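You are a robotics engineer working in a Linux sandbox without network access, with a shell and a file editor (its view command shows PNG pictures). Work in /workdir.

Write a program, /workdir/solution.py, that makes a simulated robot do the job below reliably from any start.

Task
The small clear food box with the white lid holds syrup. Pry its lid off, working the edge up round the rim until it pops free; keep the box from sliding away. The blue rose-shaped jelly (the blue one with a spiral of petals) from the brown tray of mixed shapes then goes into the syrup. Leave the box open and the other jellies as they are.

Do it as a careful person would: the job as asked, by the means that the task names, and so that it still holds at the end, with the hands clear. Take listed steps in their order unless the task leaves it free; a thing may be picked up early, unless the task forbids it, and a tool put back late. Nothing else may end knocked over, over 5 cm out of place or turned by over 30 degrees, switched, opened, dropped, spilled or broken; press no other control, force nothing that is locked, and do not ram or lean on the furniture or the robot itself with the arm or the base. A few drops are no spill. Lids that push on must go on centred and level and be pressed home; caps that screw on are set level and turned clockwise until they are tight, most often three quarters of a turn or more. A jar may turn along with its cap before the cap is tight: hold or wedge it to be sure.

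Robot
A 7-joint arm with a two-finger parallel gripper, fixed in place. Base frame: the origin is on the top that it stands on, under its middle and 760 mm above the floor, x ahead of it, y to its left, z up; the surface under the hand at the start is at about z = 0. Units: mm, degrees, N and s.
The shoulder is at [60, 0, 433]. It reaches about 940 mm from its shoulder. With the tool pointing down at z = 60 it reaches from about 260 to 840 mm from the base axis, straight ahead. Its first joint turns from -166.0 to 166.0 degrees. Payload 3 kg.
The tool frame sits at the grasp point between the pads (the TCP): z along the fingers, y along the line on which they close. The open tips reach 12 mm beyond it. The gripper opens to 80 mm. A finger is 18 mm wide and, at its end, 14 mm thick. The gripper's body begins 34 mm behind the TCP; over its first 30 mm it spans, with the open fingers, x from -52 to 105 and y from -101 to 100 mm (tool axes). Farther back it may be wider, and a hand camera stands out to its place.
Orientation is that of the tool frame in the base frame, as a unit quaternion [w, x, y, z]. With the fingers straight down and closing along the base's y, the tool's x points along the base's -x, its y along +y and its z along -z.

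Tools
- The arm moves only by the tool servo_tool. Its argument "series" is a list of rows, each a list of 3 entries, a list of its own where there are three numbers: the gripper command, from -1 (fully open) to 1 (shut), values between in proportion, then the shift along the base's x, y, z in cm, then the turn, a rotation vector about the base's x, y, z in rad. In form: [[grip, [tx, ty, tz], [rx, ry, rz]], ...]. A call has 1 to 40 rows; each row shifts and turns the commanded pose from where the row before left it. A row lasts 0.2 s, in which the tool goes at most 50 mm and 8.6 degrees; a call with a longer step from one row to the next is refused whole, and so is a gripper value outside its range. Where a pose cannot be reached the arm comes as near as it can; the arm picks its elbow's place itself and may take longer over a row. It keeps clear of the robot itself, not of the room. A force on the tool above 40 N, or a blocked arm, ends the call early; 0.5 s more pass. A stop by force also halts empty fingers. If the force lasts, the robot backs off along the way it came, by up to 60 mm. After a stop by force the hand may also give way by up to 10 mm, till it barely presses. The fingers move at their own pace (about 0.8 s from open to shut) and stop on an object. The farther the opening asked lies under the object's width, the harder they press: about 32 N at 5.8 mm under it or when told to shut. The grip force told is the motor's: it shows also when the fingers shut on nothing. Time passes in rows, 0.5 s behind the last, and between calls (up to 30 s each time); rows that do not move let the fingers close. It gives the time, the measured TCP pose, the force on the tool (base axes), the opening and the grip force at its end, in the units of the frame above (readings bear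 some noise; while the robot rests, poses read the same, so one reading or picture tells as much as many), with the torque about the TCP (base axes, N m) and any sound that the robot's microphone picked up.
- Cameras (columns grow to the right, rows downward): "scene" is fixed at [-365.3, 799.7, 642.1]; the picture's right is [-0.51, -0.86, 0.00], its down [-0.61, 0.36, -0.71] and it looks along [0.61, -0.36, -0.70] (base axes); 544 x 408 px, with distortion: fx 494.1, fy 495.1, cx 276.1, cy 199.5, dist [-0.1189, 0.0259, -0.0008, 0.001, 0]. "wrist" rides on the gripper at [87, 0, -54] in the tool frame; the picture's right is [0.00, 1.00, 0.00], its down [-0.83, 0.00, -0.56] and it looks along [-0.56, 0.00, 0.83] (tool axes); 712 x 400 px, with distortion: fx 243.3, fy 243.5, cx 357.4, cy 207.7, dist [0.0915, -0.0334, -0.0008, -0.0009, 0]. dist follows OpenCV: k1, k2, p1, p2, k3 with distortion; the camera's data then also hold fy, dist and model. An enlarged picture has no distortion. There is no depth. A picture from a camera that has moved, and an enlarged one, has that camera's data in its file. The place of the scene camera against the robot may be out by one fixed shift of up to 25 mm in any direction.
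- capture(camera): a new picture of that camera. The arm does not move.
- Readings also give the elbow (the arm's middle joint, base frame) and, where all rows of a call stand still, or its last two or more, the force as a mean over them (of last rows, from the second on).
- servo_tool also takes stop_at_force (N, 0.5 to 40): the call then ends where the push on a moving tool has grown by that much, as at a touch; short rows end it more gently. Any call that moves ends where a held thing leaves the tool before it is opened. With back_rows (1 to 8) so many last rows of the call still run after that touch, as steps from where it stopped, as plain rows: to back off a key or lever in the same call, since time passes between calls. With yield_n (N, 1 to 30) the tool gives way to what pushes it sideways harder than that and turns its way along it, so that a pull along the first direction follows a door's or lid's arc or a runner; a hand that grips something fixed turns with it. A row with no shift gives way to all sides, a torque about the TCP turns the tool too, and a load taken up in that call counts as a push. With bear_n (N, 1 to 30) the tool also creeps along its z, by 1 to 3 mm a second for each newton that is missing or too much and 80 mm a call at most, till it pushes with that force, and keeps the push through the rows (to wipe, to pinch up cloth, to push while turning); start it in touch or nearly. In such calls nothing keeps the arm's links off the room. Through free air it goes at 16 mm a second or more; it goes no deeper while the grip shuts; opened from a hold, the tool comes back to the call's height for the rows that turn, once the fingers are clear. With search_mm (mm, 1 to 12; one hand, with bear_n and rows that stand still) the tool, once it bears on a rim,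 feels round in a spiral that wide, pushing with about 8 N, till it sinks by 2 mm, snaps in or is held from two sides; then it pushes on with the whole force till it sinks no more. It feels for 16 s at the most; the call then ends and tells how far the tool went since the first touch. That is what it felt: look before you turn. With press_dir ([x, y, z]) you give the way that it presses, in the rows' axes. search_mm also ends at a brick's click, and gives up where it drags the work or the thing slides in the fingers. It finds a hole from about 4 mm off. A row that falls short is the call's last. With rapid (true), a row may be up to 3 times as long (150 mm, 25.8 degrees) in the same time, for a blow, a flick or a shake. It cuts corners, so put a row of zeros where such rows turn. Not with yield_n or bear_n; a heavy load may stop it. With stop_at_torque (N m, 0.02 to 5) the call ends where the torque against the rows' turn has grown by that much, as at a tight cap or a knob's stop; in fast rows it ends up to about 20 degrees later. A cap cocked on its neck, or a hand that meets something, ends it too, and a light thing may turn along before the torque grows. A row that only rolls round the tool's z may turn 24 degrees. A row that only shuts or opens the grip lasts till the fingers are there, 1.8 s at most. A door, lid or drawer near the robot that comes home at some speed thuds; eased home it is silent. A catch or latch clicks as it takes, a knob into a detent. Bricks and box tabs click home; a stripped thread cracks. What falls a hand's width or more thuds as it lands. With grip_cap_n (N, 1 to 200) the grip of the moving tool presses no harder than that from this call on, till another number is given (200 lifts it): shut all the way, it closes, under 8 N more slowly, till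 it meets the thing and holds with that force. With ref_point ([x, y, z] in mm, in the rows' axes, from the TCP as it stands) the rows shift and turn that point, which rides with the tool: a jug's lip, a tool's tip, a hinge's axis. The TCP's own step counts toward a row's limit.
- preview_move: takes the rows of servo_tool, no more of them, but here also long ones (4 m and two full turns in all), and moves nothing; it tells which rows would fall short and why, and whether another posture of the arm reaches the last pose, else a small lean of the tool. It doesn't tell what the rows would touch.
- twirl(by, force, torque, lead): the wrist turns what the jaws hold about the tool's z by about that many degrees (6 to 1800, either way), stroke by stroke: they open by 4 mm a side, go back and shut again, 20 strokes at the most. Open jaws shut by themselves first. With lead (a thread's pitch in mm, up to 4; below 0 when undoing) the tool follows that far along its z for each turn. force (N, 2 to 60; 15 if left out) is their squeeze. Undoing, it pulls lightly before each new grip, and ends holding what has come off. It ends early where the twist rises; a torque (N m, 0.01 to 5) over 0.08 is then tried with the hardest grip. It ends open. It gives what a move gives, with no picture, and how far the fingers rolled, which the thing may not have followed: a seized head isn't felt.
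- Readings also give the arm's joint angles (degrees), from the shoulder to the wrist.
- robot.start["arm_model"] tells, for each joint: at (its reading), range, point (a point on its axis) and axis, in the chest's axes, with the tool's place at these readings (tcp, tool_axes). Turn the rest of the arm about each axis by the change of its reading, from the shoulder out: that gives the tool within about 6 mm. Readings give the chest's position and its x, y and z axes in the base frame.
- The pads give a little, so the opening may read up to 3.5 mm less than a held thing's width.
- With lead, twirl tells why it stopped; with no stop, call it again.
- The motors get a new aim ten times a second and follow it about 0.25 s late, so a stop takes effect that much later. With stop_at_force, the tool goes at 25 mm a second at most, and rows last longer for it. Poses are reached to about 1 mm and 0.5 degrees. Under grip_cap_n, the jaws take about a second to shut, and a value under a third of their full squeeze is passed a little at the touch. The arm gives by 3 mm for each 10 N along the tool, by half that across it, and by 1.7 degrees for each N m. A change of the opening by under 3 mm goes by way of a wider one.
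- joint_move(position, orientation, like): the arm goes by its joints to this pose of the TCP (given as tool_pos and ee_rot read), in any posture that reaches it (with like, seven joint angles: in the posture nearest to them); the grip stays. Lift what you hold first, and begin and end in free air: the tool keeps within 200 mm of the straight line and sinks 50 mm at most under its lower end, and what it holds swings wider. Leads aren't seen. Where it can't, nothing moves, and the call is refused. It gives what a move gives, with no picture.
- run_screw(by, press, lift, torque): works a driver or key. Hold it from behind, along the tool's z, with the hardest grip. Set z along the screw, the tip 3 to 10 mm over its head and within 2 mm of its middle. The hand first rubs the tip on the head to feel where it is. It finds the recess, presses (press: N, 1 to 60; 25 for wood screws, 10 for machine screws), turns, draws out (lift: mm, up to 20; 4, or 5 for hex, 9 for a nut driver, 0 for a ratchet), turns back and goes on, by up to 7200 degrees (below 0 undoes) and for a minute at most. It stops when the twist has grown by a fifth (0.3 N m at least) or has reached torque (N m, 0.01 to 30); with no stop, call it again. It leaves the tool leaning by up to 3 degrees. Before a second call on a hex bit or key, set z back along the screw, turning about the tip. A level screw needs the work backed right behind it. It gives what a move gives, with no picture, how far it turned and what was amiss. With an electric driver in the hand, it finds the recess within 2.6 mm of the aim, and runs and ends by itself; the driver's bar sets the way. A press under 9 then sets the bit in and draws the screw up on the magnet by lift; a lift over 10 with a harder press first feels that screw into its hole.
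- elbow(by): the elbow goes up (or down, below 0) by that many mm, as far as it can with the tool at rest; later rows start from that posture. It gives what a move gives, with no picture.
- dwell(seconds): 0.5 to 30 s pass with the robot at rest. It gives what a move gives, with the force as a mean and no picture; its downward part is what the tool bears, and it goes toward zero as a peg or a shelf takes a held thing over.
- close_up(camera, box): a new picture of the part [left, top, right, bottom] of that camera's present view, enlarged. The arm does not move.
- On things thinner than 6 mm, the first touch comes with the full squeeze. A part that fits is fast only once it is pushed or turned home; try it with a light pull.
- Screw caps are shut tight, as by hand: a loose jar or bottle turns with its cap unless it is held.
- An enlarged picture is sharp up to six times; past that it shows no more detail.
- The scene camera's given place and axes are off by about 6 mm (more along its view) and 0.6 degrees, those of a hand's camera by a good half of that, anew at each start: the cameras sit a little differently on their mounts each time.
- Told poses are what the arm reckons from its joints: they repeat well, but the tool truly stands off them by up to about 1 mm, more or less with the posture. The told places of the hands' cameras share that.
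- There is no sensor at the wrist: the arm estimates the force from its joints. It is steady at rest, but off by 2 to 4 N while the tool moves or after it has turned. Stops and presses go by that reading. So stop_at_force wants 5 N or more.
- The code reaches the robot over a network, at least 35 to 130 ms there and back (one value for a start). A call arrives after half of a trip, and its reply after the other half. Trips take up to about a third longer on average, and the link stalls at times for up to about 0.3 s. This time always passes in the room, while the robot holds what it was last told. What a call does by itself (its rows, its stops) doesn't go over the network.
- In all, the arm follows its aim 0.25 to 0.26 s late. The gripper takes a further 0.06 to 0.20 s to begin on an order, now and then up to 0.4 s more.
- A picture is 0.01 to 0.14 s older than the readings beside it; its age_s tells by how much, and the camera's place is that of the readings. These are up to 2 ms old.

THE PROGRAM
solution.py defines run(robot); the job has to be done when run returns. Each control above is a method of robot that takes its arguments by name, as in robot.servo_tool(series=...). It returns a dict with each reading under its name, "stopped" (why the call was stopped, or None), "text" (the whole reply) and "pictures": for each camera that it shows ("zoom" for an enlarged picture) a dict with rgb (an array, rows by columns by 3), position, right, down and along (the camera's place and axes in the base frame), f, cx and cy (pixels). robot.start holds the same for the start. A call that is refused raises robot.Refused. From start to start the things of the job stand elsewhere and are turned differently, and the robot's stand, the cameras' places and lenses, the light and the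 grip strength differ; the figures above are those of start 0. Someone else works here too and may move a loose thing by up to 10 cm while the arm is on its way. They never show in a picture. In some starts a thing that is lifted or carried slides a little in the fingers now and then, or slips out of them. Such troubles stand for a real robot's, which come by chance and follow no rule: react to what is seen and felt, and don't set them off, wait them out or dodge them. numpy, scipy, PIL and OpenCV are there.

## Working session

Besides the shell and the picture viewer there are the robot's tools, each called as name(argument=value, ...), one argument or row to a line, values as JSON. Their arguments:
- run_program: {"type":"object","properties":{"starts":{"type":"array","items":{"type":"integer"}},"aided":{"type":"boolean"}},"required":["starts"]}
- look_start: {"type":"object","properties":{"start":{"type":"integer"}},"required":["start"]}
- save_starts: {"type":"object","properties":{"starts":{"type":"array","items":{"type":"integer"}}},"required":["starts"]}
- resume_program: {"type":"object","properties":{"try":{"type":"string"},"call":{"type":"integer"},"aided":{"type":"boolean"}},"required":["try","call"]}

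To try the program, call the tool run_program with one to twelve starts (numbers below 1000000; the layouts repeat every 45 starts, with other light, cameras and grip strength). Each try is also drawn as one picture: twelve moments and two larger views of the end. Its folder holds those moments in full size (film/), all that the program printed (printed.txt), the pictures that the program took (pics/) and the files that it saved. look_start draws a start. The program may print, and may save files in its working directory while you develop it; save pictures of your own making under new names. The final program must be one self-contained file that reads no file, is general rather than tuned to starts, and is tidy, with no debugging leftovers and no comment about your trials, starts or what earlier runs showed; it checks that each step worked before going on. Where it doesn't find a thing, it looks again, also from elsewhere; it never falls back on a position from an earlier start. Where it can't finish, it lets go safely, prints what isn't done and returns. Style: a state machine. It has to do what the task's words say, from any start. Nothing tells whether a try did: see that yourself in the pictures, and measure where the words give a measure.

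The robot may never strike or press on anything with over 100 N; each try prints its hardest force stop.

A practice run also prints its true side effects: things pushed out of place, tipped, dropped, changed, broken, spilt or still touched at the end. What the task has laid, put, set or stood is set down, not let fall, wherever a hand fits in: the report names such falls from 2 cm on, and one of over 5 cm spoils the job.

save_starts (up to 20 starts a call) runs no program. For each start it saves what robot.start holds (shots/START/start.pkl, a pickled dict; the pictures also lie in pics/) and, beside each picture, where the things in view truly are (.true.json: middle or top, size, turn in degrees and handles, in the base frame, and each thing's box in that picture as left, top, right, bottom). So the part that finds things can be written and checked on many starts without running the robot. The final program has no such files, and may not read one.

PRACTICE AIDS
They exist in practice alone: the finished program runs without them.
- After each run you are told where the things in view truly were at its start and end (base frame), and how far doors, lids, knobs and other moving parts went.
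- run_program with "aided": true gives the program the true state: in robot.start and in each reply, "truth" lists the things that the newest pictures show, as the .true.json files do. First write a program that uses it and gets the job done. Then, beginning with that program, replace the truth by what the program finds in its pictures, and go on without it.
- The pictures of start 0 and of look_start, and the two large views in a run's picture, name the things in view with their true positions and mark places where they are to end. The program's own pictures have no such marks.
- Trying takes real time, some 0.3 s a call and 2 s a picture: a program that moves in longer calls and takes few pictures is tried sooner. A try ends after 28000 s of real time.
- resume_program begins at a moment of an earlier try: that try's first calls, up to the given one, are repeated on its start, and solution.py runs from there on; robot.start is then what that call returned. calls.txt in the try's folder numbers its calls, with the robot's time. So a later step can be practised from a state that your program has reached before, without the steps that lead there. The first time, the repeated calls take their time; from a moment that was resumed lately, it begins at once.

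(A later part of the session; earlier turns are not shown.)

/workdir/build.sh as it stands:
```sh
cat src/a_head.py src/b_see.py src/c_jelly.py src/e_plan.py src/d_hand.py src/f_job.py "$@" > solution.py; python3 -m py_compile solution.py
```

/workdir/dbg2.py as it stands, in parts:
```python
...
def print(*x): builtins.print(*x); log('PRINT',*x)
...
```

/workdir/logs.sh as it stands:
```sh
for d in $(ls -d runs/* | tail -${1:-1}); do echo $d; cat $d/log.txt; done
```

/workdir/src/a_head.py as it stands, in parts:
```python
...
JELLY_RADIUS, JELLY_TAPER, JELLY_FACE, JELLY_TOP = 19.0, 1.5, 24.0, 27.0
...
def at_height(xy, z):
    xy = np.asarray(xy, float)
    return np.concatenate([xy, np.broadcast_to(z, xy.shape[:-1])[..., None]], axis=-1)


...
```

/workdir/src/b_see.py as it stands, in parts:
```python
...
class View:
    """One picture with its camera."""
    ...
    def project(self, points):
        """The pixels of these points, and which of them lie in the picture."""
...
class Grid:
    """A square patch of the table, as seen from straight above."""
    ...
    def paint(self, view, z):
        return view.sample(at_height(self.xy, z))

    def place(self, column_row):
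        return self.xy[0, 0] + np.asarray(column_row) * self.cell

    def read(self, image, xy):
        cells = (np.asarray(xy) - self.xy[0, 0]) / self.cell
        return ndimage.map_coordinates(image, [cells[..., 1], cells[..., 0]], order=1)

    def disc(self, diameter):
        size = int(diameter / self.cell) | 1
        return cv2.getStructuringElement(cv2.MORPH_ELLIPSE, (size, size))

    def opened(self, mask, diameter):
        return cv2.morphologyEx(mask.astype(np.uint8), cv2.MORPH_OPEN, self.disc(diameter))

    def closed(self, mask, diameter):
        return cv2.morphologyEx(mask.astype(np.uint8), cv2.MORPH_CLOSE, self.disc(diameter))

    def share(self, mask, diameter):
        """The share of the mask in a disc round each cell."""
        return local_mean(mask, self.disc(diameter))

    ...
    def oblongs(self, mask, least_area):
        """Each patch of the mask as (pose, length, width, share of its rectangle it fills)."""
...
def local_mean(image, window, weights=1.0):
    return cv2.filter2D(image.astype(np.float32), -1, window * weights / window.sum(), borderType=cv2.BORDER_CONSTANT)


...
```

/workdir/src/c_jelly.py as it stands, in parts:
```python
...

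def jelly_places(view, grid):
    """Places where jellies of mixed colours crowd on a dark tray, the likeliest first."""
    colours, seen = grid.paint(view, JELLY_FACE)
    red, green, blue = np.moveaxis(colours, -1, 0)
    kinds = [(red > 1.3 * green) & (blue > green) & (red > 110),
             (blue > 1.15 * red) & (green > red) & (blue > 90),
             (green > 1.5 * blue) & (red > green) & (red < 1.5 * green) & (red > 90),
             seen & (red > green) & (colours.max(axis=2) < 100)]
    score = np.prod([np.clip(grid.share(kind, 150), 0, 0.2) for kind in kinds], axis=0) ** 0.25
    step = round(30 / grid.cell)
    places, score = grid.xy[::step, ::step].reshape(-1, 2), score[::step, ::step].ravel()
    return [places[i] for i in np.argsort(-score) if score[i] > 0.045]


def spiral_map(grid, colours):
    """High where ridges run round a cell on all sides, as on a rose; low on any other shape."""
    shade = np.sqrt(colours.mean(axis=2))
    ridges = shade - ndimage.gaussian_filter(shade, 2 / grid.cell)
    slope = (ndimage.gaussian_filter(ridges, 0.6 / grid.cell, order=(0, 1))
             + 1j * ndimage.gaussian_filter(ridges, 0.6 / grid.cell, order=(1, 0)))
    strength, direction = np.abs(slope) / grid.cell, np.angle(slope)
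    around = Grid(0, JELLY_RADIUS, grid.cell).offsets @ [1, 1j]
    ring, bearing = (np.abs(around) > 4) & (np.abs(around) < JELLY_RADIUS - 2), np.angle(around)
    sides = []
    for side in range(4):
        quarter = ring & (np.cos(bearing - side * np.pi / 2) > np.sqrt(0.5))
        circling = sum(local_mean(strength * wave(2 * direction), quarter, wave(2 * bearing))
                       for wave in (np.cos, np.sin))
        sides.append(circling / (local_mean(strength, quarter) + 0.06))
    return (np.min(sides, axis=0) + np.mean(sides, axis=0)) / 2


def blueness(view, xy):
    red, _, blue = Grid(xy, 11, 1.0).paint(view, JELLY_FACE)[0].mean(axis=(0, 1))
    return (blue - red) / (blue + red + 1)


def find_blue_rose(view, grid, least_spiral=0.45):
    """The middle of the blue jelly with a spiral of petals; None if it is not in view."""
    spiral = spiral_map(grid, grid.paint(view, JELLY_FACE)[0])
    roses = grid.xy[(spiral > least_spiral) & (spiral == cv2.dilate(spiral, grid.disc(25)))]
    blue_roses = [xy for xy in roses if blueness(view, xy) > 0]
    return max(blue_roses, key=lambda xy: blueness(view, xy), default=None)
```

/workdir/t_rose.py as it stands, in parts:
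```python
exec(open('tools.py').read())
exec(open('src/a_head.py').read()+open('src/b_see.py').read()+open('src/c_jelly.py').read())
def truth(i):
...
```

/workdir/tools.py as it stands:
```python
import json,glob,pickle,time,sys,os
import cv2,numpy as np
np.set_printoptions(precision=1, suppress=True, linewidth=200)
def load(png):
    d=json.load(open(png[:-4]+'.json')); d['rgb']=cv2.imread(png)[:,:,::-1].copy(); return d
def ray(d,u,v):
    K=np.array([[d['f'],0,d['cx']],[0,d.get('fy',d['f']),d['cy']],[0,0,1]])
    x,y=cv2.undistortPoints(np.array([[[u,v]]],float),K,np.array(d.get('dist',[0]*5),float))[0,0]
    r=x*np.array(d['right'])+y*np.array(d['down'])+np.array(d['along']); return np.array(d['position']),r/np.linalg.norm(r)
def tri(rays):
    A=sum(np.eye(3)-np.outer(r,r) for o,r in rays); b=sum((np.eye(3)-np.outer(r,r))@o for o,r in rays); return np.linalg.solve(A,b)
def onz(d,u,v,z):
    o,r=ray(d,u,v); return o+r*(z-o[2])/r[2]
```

View /workdir/runs/019_start8/film.png

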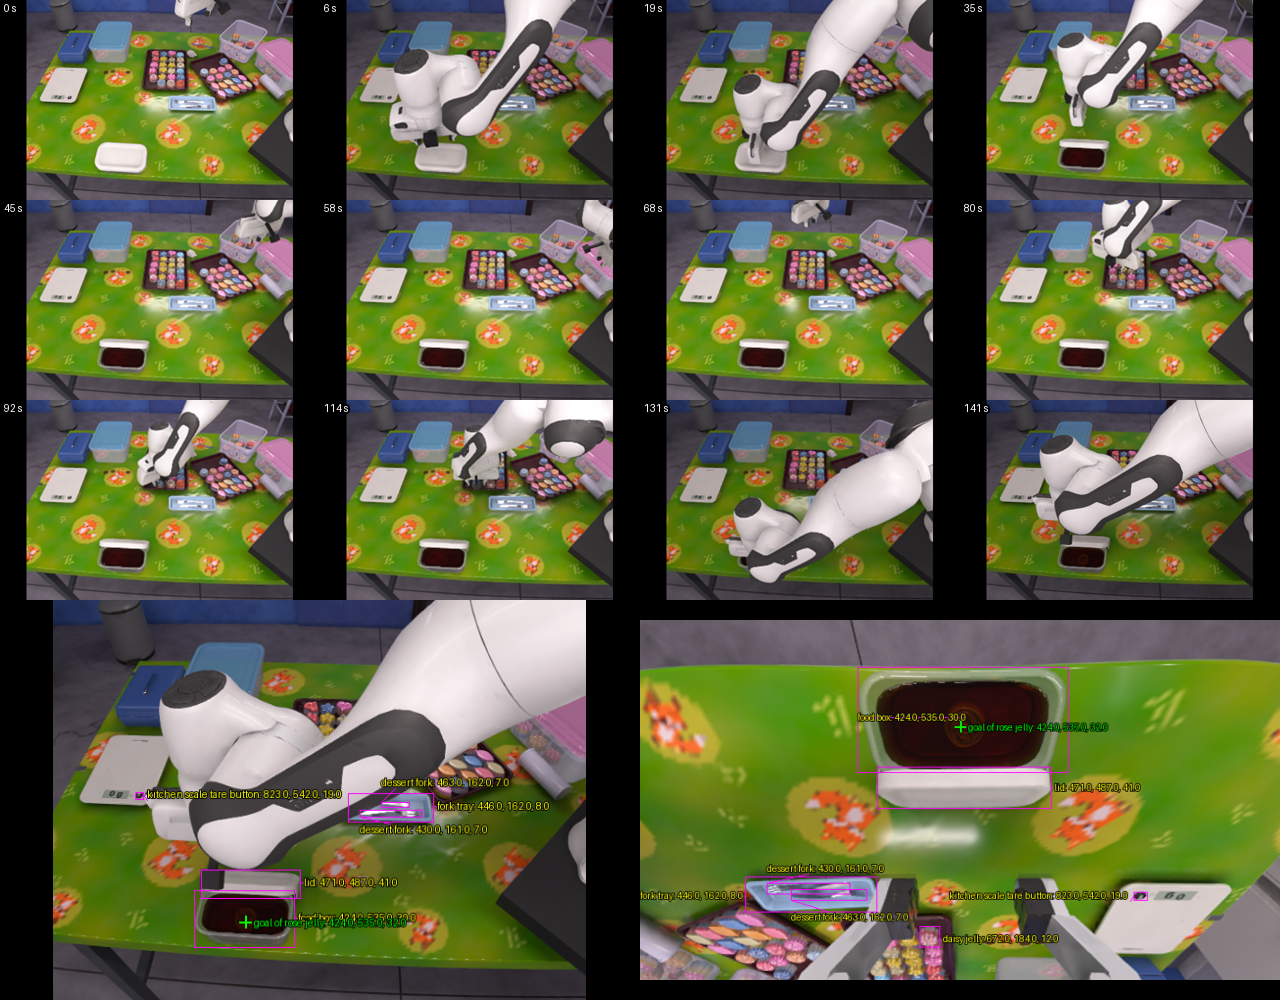

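```bash
cd /workdir && cut -c1-150 runs/019_start8/calls.txt | sed -n 1,75p; ls runs/019_start8/pics/*.png | xargs -n1 basename | tr '\n' ' '
```

```text
1 0.1 s capture
2 2.8 s joint_move
3 2.9 s capture
4 6.2 s servo_tool
5 6.3 s capture
6 12.0 s servo_tool
7 12.1 s capture
8 15.4 s servo_tool
9 15.6 s capture
10 19.2 s servo_tool
11 20.9 s servo_tool
12 21.9 s servo_tool
13 23.1 s servo_tool
14 24.4 s servo_tool
15 25.4 s servo_tool
16 27.2 s servo_tool
17 29.8 s servo_tool
18 32.4 s servo_tool
19 34.2 s servo_tool
20 35.5 s servo_tool
21 36.7 s servo_tool
22 38.8 s joint_move
23 39.0 s capture
24 39.2 s capture
25 45.1 s servo_tool
26 45.2 s capture
27 45.4 s close_up
28 47.6 s servo_tool
29 47.9 s capture
30 48.0 s close_up
31 49.6 s servo_tool
32 49.7 s capture
33 49.9 s close_up
34 51.9 s servo_tool
35 52.0 s capture
36 52.2 s close_up
37 54.2 s servo_tool
38 54.4 s capture
39 54.5 s close_up
40 57.9 s servo_tool
41 58.0 s capture
42 58.2 s close_up
43 61.6 s servo_tool
44 61.8 s capture
45 61.9 s close_up
46 62.6 s capture
47 67.7 s servo_tool
48 67.8 s capture
49 67.9 s close_up
50 70.1 s servo_tool
51 70.3 s capture
52 70.4 s close_up
53 73.9 s servo_tool
54 74.0 s capture
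55 74.1 s close_up
56 79.8 s servo_tool
57 80.0 s capture
58 80.1 s close_up
59 82.9 s servo_tool
60 83.0 s capture
61 84.4 s servo_tool
62 86.4 s servo_tool
63 89.9 s servo_tool
64 91.7 s servo_tool
65 92.6 s servo_tool
66 93.8 s servo_tool
67 95.1 s servo_tool
68 96.5 s servo_tool
69 97.8 s servo_tool
70 99.6 s servo_tool
71 101.2 s servo_tool
72 101.4 s capture
73 101.5 s close_up
74 107.2 s servo_tool
75 107.4 s capture
000_scene.png 000_wrist.png 001_scene.png 003_wrist.png 006_wrist.png 009_wrist.png 011_wrist.png 029_wrist.png 030_scene.png 033_wrist.png 034_zoom.png 036_wrist.png 037_zoom.png 039_wrist.png 040_zoom.png 043_wrist.png 044_zoom.png 046_wrist.png 047_zoom.png 050_wrist.png 051_zoom.png 053_wrist.png 054_zoom.png 055_scene.png 058_wrist.png 059_zoom.png 061_wrist.png 062_zoom.png 065_wrist.png 066_zoom.png 069_wrist.png 070_zoom.png 072_wrist.png 087_wrist.png 088_zoom.png 091_wrist.png 092_zoom.png 094_wrist.png 102_wrist.png 112_wrist.png 113_zoom.png 
```

```bash
cd /workdir && sh build.sh dbg2.py
```

```text
(no output)
```

run_program(
  starts=[8],
  aided=true,
)

```text
start 8: the program ran to its end; ended at 135 s after 87 calls; force stops 0; side effects: none; picture: runs/020_start8/film.png
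truly, at the start (base frame, mm): food box middle [422.0, 540.0, 30.0], turned -135.0 degrees; rose jelly middle [618.0, 183.0, 13.0]; rose jelly middle [557.0, 124.0, 13.0]; daisy jelly middle [586.0, 92.0, 12.0]; rose jelly middle [586.0, 153.0, 13.0]; dessert fork middle [463.0, 162.0, 7.0], turned 47.0 degrees; flower jelly middle [616.0, 122.0, 12.0]; fork tray middle [446.0, 162.0, 8.0], turned -134.0 degrees; dahlia jelly middle [618.0, 63.0, 13.0]; leaf jelly middle [443.0, 14.0, 13.0]; blossom jelly middle [488.0, -8.0, 11.0]; dessert fork middle [430.0, 161.0, 7.0], turned -133.0 degrees; swirl jelly middle [647.0, 93.0, 14.0]; blossom jelly middle [539.0, -22.0, 11.0]; star jelly middle [647.0, 152.0, 13.0]; leaf jelly middle [395.0, 30.0, 13.0]
truly, at the end (base frame, mm): food box middle [424.0, 536.0, 30.0], turned -135.0 degrees; lid middle [509.0, 452.0, 13.0], turned -135.0 degrees; dessert fork middle [463.0, 162.0, 7.0], turned 47.0 degrees; fork tray middle [446.0, 162.0, 8.0], turned -134.0 degrees; dessert fork middle [430.0, 161.0, 7.0], turned -133.0 degrees; kitchen scale tare button middle [823.0, 542.0, 19.0], slid to -0.0 (shut 0.0, open 2.0); daisy jelly middle [672.0, 184.0, 12.0]
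truly, parts that move: kitchen scale tare button slides from 0 (shut) to 2 (open) mm: -0 at the start, -0 to -0 on the way, -0 at the end
Done: the lid is off and the blue rose jelly is in the syrup.
```

```bash
cd /workdir && sh logs.sh 1 | cut -c1-220; d=$(ls -d runs/* | tail -1); sed -n '/PINCH/,/FIND_ROSE/p' $d/moves.txt | cut -c1-260
```

```text
runs/020_start8
3 FIND_BOX 2.9 [377. 473. 300.] l0 w80.0 cpu0.5 box [420.7 539.8] y45 r6 cam[0. 0.] || box [422,540,30] -135 t0 | lly [618,183,13]  t | lid [422,540,59] -135 t0 
7 MEASURE_LID 11.9 [432. 532. 198.] l0 w80.0 cpu0.3 box [423.1 539.6] y45 r5 cam[ 1.3 -2. ] || box [422,540,30] -135 t0 | lly [618,183,13]  t | lid [422,540,59] -135 t0 
11 PINCH_LID 21.0 [456. 508.  77.] l0 w10.9 cpu0.3 rests [[-0.0, -120.0, 7], [60.0, -120.0, 5], [-65.0, -120.0, 5]] || box [424,537,30] -135 t0 | lly [618,183,13]  t | lid [424,537,59] -135 t0 
17 PRY_LID 28.4 [456. 507. 104.] l0 w10.9 cpu0.0  || box [424,536,30] -135 t0 | lly [618,183,13]  t | lid [425,537,87] -135 t0 ['pop']
20 LAY_LID_DOWN 37.5 [541. 423.  33.] l0 w31.8 cpu0.0  || box [424,536,30] -135 t0 | lly [618,183,13]  t | lid [509,452,13] -135 t3 
24 FIND_BOX 42.9 [377. 471. 300.] l0 w31.8 cpu0.1 box [425.1 537.6] y45 r0 cam[ 1.3 -2. ] || box [424,536,30] -135 t0 | lly [618,183,13]  t | lid [509,452,13] -135 t3 
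34 FIND_ROSE 53.8 [396. -55. 220.] l0 w31.8 cpu1.6 rose [377.3  -6.8] cam[ 1.3 -2. ] || box [424,536,30] -135 t0 | lly [618,183,13]  t | lid [509,452,13] -135 t3 
37 MEASURE_ROSE 57.3 [376. -35. 140.] l0 w31.8 cpu0.1 rose [377.3  -6.8] cam[ 1.3 -2. ] || box [424,536,30] -135 t0 | lly [618,183,13]  t | lid [509,452,13] -135 t3 
47 FIND_ROSE 68.3 [638.  87. 220.] l0 w31.8 cpu1.6 rose [620.8 187.3] cam[ 1.3 -2. ] || box [424,536,30] -135 t0 | lly [618,183,13]  t | lid [509,452,13] -135 t3 
53 MEASURE_ROSE 77.9 [610. 217. 140.] l0 w31.8 cpu0.3 rose [618.8 184.3] cam[-0.9 -1.7] deep 0 -5.1 shallow 179 1.9 || box [424,536,30] -135 t0 | lly [618,183,13]  t | lid [509,452,13] -135 t3 
63 SLIDE_ROSE 93.0 [633. 201.  49.] l0 w43.8 cpu0.2  || box [424,536,30] -135 t0 | lly [633,199,13]  t | lid [509,452,13] -135 t3 
70 MEASURE_ROSE 102.7 [643. 172. 140.] l0 w43.8 cpu0.3 rose [634.4 200.1] cam[-0.6 -2.4] deep 140 5.1 shallow 140 8.5 || box [424,536,30] -135 t0 | lly [633,199,13]  t | lid [509,452,13] -135 t3 
76 PICK_ROSE 115.6 [634. 201. 100.] l0 w34.1 cpu0.1  || box [424,536,30] -135 t0 | lly [634,200,95]  t | lid [509,452,13] -135 t3 
78 CARRY_ROSE 120.4 [445. 518. 100.] l0 w34.1 cpu0.1 box [424.7 536.4] y45 r0 cam[-0.6 -2.4] || box [424,536,30] -135 t0 | lly [446,518,95]  t | lid [509,452,13] -135 t3 
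82 DIP_ROSE 130.9 [424. 539. 100.] l0 w43.0 cpu0.0  || box [424,536,30] -135 t0 | lly [424,538,14]  t | lid [509,452,13] -135 t3 
86 CHECK_ROSE 133.2 [444. 518. 160.] l0 w43.0 cpu0.1 box [424.  536.4] y45 r0 cam[-0.6 -2.4] || box [424,536,30] -135 t0 | lly [424,538,14]  t | lid [509,452,13] -135 t3 
PRINT Done: the lid is off and the blue rose jelly is in the syrup.
== PINCH_LID
8 15.4 [455.9, 507.5, 102.9] [ 59  46  -7 102   9  32   1] [0.1, 0.0, 2.5] 32.5 0.1  box [422,540,30] -135 t0 | lly [618,183,13]  t | lid [422,540,59] -135 t0
9 capture {'camera': 'wrist'}
10 19.3 [455.7, 507.5, 76.5] [ 58  50  -6 101  10  30   1] [1.2, -0.3, -0.4] 32.5 0.1 ['stopped in row 16: the force on the tool changed by as much as was asked; the commanded po'] box [422,540,30] -135 t0 | lly [618,183,13]  t | lid [422,540,59] -135 t0
11 21.0 [455.5, 508.0, 76.7] [ 58  50  -6 101  10  30   1] [0.0, 1.6, 0.2] 10.9 34.8  box [424,537,30] -135 t0 | lly [618,183,13]  t | lid [424,537,59] -135 t0
== PRY_LID
12 22.0 [455.6, 507.8, 76.8] [ 59  50  -6 100   9  31   1] [1.0, 1.0, -2.2] 10.9 34.3  box [424,537,30] -135 t0 | lly [618,183,13]  t | lid [424,537,59] -135 t0
13 23.3 [454.7, 508.6, 77.7] [ 59  50  -7 100   9  31   2] [2.1, 0.3, -3.1] 10.9 35.1  box [424,537,31] -135 t1 | lly [618,183,13]  t | lid [424,538,60] -135 t1
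14 24.5 [453.8, 508.8, 78.6] [ 60  50  -8 101   8  30   2] [1.4, 0.6, -4.1] 10.9 35.0  box [424,537,31] -135 t1 | lly [618,183,13]  t | lid [423,538,61] -135 t1
15 25.5 [453.7, 506.7, 78.8] [ 59  49  -7 102   9  29   2] [-0.1, 1.4, -5.3] 10.9 35.0  box [424,536,32] -135 t1 | lly [618,183,13]  t | lid [423,536,61] -135 t1
16 26.6 [454.5, 506.0, 80.9] [ 58  48  -6 103  10  27   0] [-0.3, 1.5, -1.1] 10.9 35.4 ['heard: pop'] box [423,536,30] -135 t0 | lly [618,183,13]  t | lid [424,536,64] -135 t2
17 28.4 [455.8, 507.3, 103.5] [ 58  46  -6 102   9  32   1] [-0.2, 0.3, -1.3] 10.9 35.3  box [424,536,30] -135 t0 | lly [618,183,13]  t | lid [425,537,87] -135 t0
== LAY_LID_DOWN
18 31.2 [541.1, 422.5, 103.6] [ 48  46  -6 103   9  32 -10] [0.7, 1.0, -1.8] 10.9 35.4  box [424,536,30] -135 t0 | lly [618,183,13]  t | lid [510,452,86] -135 t0
19 35.6 [540.5, 422.6, 32.4] [ 46  55  -5  98   9  27 -10] [-1.2, -2.0, 0.2] 10.9 35.2 ['stopped in row 19: the force on the tool changed by as much as was asked; the commanded po'] box [424,536,30] -135 t0 | lly [618,183,13]  t | lid [509,452,16] -135 t3
20 37.5 [540.6, 422.6, 32.6] [ 46  55  -5  98   9  27 -10] [-1.3, -1.8, 0.8] 31.8 0.1  box [424,536,30] -135 t0 | lly [618,183,13]  t | lid [509,452,13] -135 t3
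== FIND_BOX
21 39.5 [540.3, 422.5, 140.3] [ 47  41  -6 105   7  34  -9] [-1.0, -0.9, -0.6] 31.8 0.0  box [424,536,30] -135 t0 | lly [618,183,13]  t | lid [509,452,13] -135 t3
22 40.8 [540.0, 422.6, 220.5] [ 48  32  -7 107   5  42  -7] [-2.7, -0.7, 0.4] 31.8 0.0  box [424,536,30] -135 t0 | lly [618,183,13]  t | lid [509,452,13] -135 t3
23 42.9 [377.4, 470.7, 300.3] [ 60  13  -4 122   2  45  -1] [-2.2, -0.4, 1.9] 31.8 0.1  box [424,536,30] -135 t0 | lly [618,183,13]  t | lid [509,452,13] -135 t3
24 capture {'camera': 'wrist'}
== FIND_ROSE
```

```bash
cd /workdir && cat > t_fp.py <<'E'
from t_rose import *
Z=sorted(glob.glob('runs/020_start8/pics/*zoom.png'))[:7]+sorted(glob.glob('runs/019_start8/pics/*zoom.png'))[:9]
ims=[]
for p in Z:
    d=load(p); v=View(d); c=onz(d,356,199,24)[:2]; g=Grid(c,220,0.7); sp=spiral_map(g,g.paint(v,24.)[0]); pk=(sp>0.36)&(sp==cv2.dilate(sp,g.disc(25)))
    im=cv2.imread(p)
    for xy,s in zip(g.xy[pk],sp[pk]):
        u=v.project(at_height(xy,24.))[0].astype(int); cv2.putText(im,f'{s:.2f} {blueness(v,xy):.2f}',(u[0]-30,u[1]),0,0.7,(0,255,255),2)
    ims.append(cv2.resize(im,None,fx=.6,fy=.6,interpolation=cv2.INTER_AREA))
cv2.imwrite('v/a.png',np.vstack([np.hstack(ims[k:k+4]) for k in range(0,16,4)]))
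E
python3 t_fp.py
```

```text
(no output)
```

View /workdir/v/a.png

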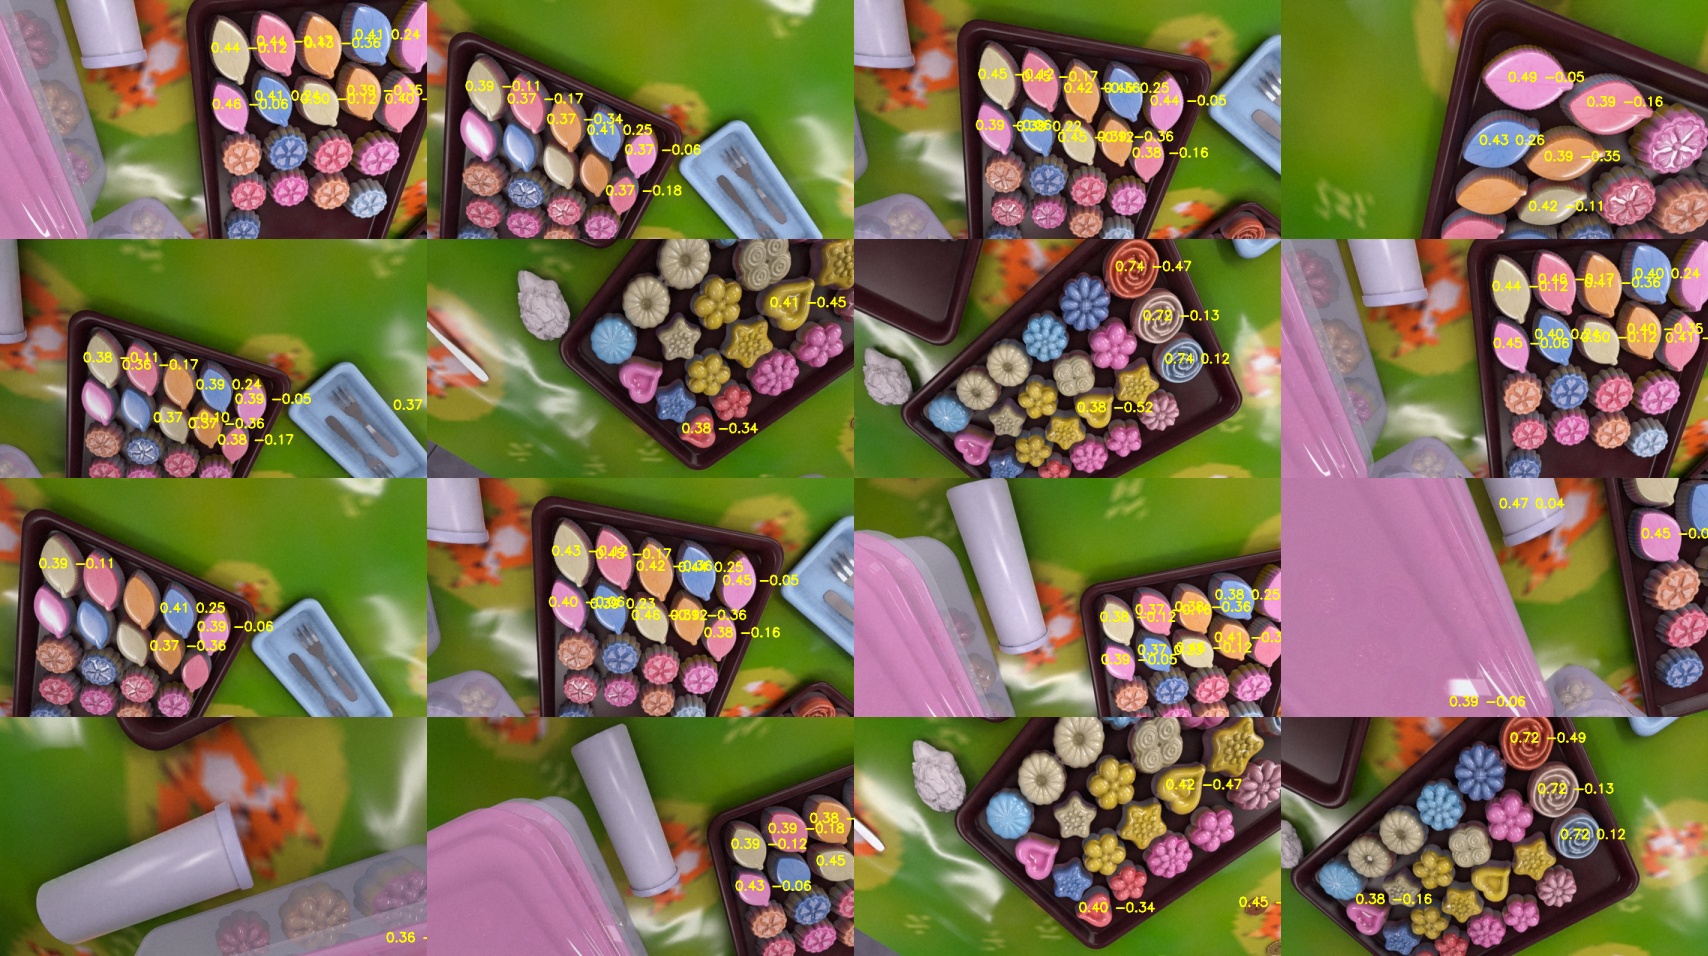

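```bash
cd /workdir && python3 - <<'E'
s=open('src/c_jelly.py').read()
a=s.index("    ring, bearing = (np.abs(around)"); b=s.index("def blueness")
s=s[:a]+'''    radius, bearing = np.abs(around), np.angle(around)
    ring = (radius > 4) & (radius < JELLY_RADIUS - 2)
    parts = [ring & (np.cos(bearing - side * np.pi / 2) > np.sqrt(0.5)) for side in range(4)]
    scores = []
    for part in parts + [ring & (radius < 9)]:
        circling = sum(local_mean(strength * wave(2 * direction), part, wave(2 * bearing))
                       for wave in (np.cos, np.sin))
        scores.append(circling / (local_mean(strength, part) + 0.06))
    return (np.min(scores, axis=0) + np.mean(scores, axis=0)) / 2


'''+s[b:]
s=s.replace("least_spiral=0.45","least_spiral=0.5")
s=s.replace('''def jelly_places(view, grid):
    """Places where jellies of mixed colours crowd on a dark tray, the likeliest first."""
    colours, seen''','''def crowding(view, grid):
    """High where pink, blue and yellow jellies crowd on a dark tray."""
    colours, seen''')
s=s.replace('''    score = np.prod([np.clip(grid.share(kind, 150), 0, 0.2) for kind in kinds], axis=0) ** 0.25
    step''','''    return np.prod([np.clip(grid.share(kind, 150), 0, 0.2) for kind in kinds], axis=0) ** 0.25


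def jelly_places(views, grid):
    """Places on the trays of jellies, the most mixed first."""
    score = np.max([crowding(view, grid) for view in views], axis=0)
    step''')
s+='''def find_fallen_jelly(before, after, grid, old_place):
    """Where something of a jelly's size has come to lie between two pictures from one place."""
    old, new = (cv2.GaussianBlur(grid.paint(view, JELLY_RADIUS)[0], None, 1.0) for view in (before, after))
    vacated = np.linalg.norm(grid.xy - old_place, axis=-1) < JELLY_RADIUS
    red, green, blue = np.moveaxis(new, -1, 0)
    like_jelly = (new.max(axis=2) > 0.5 * old.max(axis=2)[vacated].mean()) & (green < 0.58 * (red + blue))
    changed = (np.abs(new - old).max(axis=2) > 25) | vacated
    mask = grid.opened(grid.closed(grid.opened(changed & like_jelly, 5), 13), 15)
    finds = [(abs(np.sqrt(length * width) - 2 * JELLY_RADIUS), find.centre)
             for find, length, width, _ in grid.oblongs(mask, 350) if length < 75]
    return min(finds, key=lambda find: find[0])[1] if finds else None


'''
open('src/c_jelly.py','w').write(s)
E
sed -i 's/sp>0.36/sp>0.33/' t_fp.py; cat >> t_fp.py <<'E'
for p in Z:
    d=load(p); v=View(d); c=onz(d,356,199,24)[:2]; g=Grid(c,220,0.7); sp=spiral_map(g,g.paint(v,24.)[0]); pk=(sp==cv2.dilate(sp,g.disc(25)))
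    print(np.round(np.sort(sp[pk])[::-1][:5]*100))
E
python3 t_fp.py; python3 t_rose.py | grep -v "   lid"
```

```text
[38. 36. 36. 35. 35.]
[33. 33. 32. 31. 31.]
[39. 38. 35. 35. 34.]
[37. 35. 33. 30. 29.]
[35. 34. 32. 32. 31.]
[41. 38. 31. 31. 29.]
[68. 68. 65. 35. 32.]
[37. 36. 36. 35. 34.]
[35. 33. 33. 30. 30.]
[38. 38. 36. 35. 35.]
[40. 35. 33. 33. 32.]
[35. 27. 26. 26. 26.]
[32. 26. 25. 24. 24.]
[39. 36. 33. 32. 32.]
[46. 42. 40. 29. 27.]
[66. 66. 65. 33. 33.]
011_start21 wrist353: 0.27/0.37 wrist213: 0.51/0.24 _zoom213: 0.67/0.28 wrist212: 0.54/0.23 _zoom212: 0.69/0.24 wrist108: 0.56/0.00
   syrup 023_w: [2. 0.] y0 s0.80 026_w: [-1.  1.] y0 s0.73 044_w: [ 2. -1.] y1 s0.80 051_w: [ 0. -2.] y0 s0.87 /052_: [ 0. -2.] y0 s0.87
013_start3 wrist353: 0.40/0.30 wrist214: 0.56/0.26 _zoom214: 0.69/0.28 wrist213: 0.63/0.29 _zoom213: 0.70/0.24 wrist108: 0.59/0.32
   syrup 024_w: [12. -3.] y2 s0.72 027_w: [ 7. -6.] y0 s0.65 045_w: [5. 6.] y0 s0.81 048_s: [ 4. 16.] y0 s0.59 051_w: [5. 6.] y0 s0.81 /052_: [5. 6.] y0 s0.82
013_start5 wrist353: 0.34/0.31 wrist214: 0.57/0.28 _zoom214: 0.68/0.28 wrist214: 0.58/0.23 _zoom214: 0.68/0.25 wrist109: 0.52/0.00
   syrup 022_w: [ 7. -1.] y0 s0.82 043_w: [2. 1.] y0 s0.89 051_w: [2. 1.] y0 s0.87 /052_: [2. 0.] y0 s0.86
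013_start8 wrist354: 0.28/0.28 wrist213: 0.55/0.25 _zoom213: 0.68/0.28 wrist214: 0.58/0.30 _zoom214: 0.69/0.25 wrist108: 0.53/0.26
   syrup 024_w: [ 1. -1.] y0 s0.69 044_w: [2. 0.] y1 s0.90 053_w: [2. 1.] y0 s0.91 /054_: [2. 0.] y1 s0.91
013_start17 wrist353: 0.27/0.25 wrist214: 0.47/0.27 _zoom214: 0.68/0.28 wrist214: 0.59/0.26 _zoom214: 0.68/0.32 wrist109: 0.55/0.25
   syrup 026_w: [ 2. -3.] y0 s0.84 028_w: [-2. -4.] y0 s0.74 047_w: [ 2. -2.] y-2 s0.72 054_w: [ 2. -5.] y0 s0.88 /056_: [ 2. -6.] y0 s0.88
013_start23 wrist354: 0.36/0.30 wrist214: 0.55/0.30 _zoom214: 0.69/0.30 wrist214: 0.62/0.27 _zoom214: 0.68/0.21 wrist108: 0.56/0.00
   syrup 022_w: [ 2. -2.] y0 s0.86 025_w: [-2. -6.] y0 s0.67 031_w: [-4. -3.] y0 s0.62 043_w: [1. 2.] y0 s0.78 050_w: [ 1. -0.] y-1 s0.87 /052_: [ 2. -0.] y-1 s0.87
```

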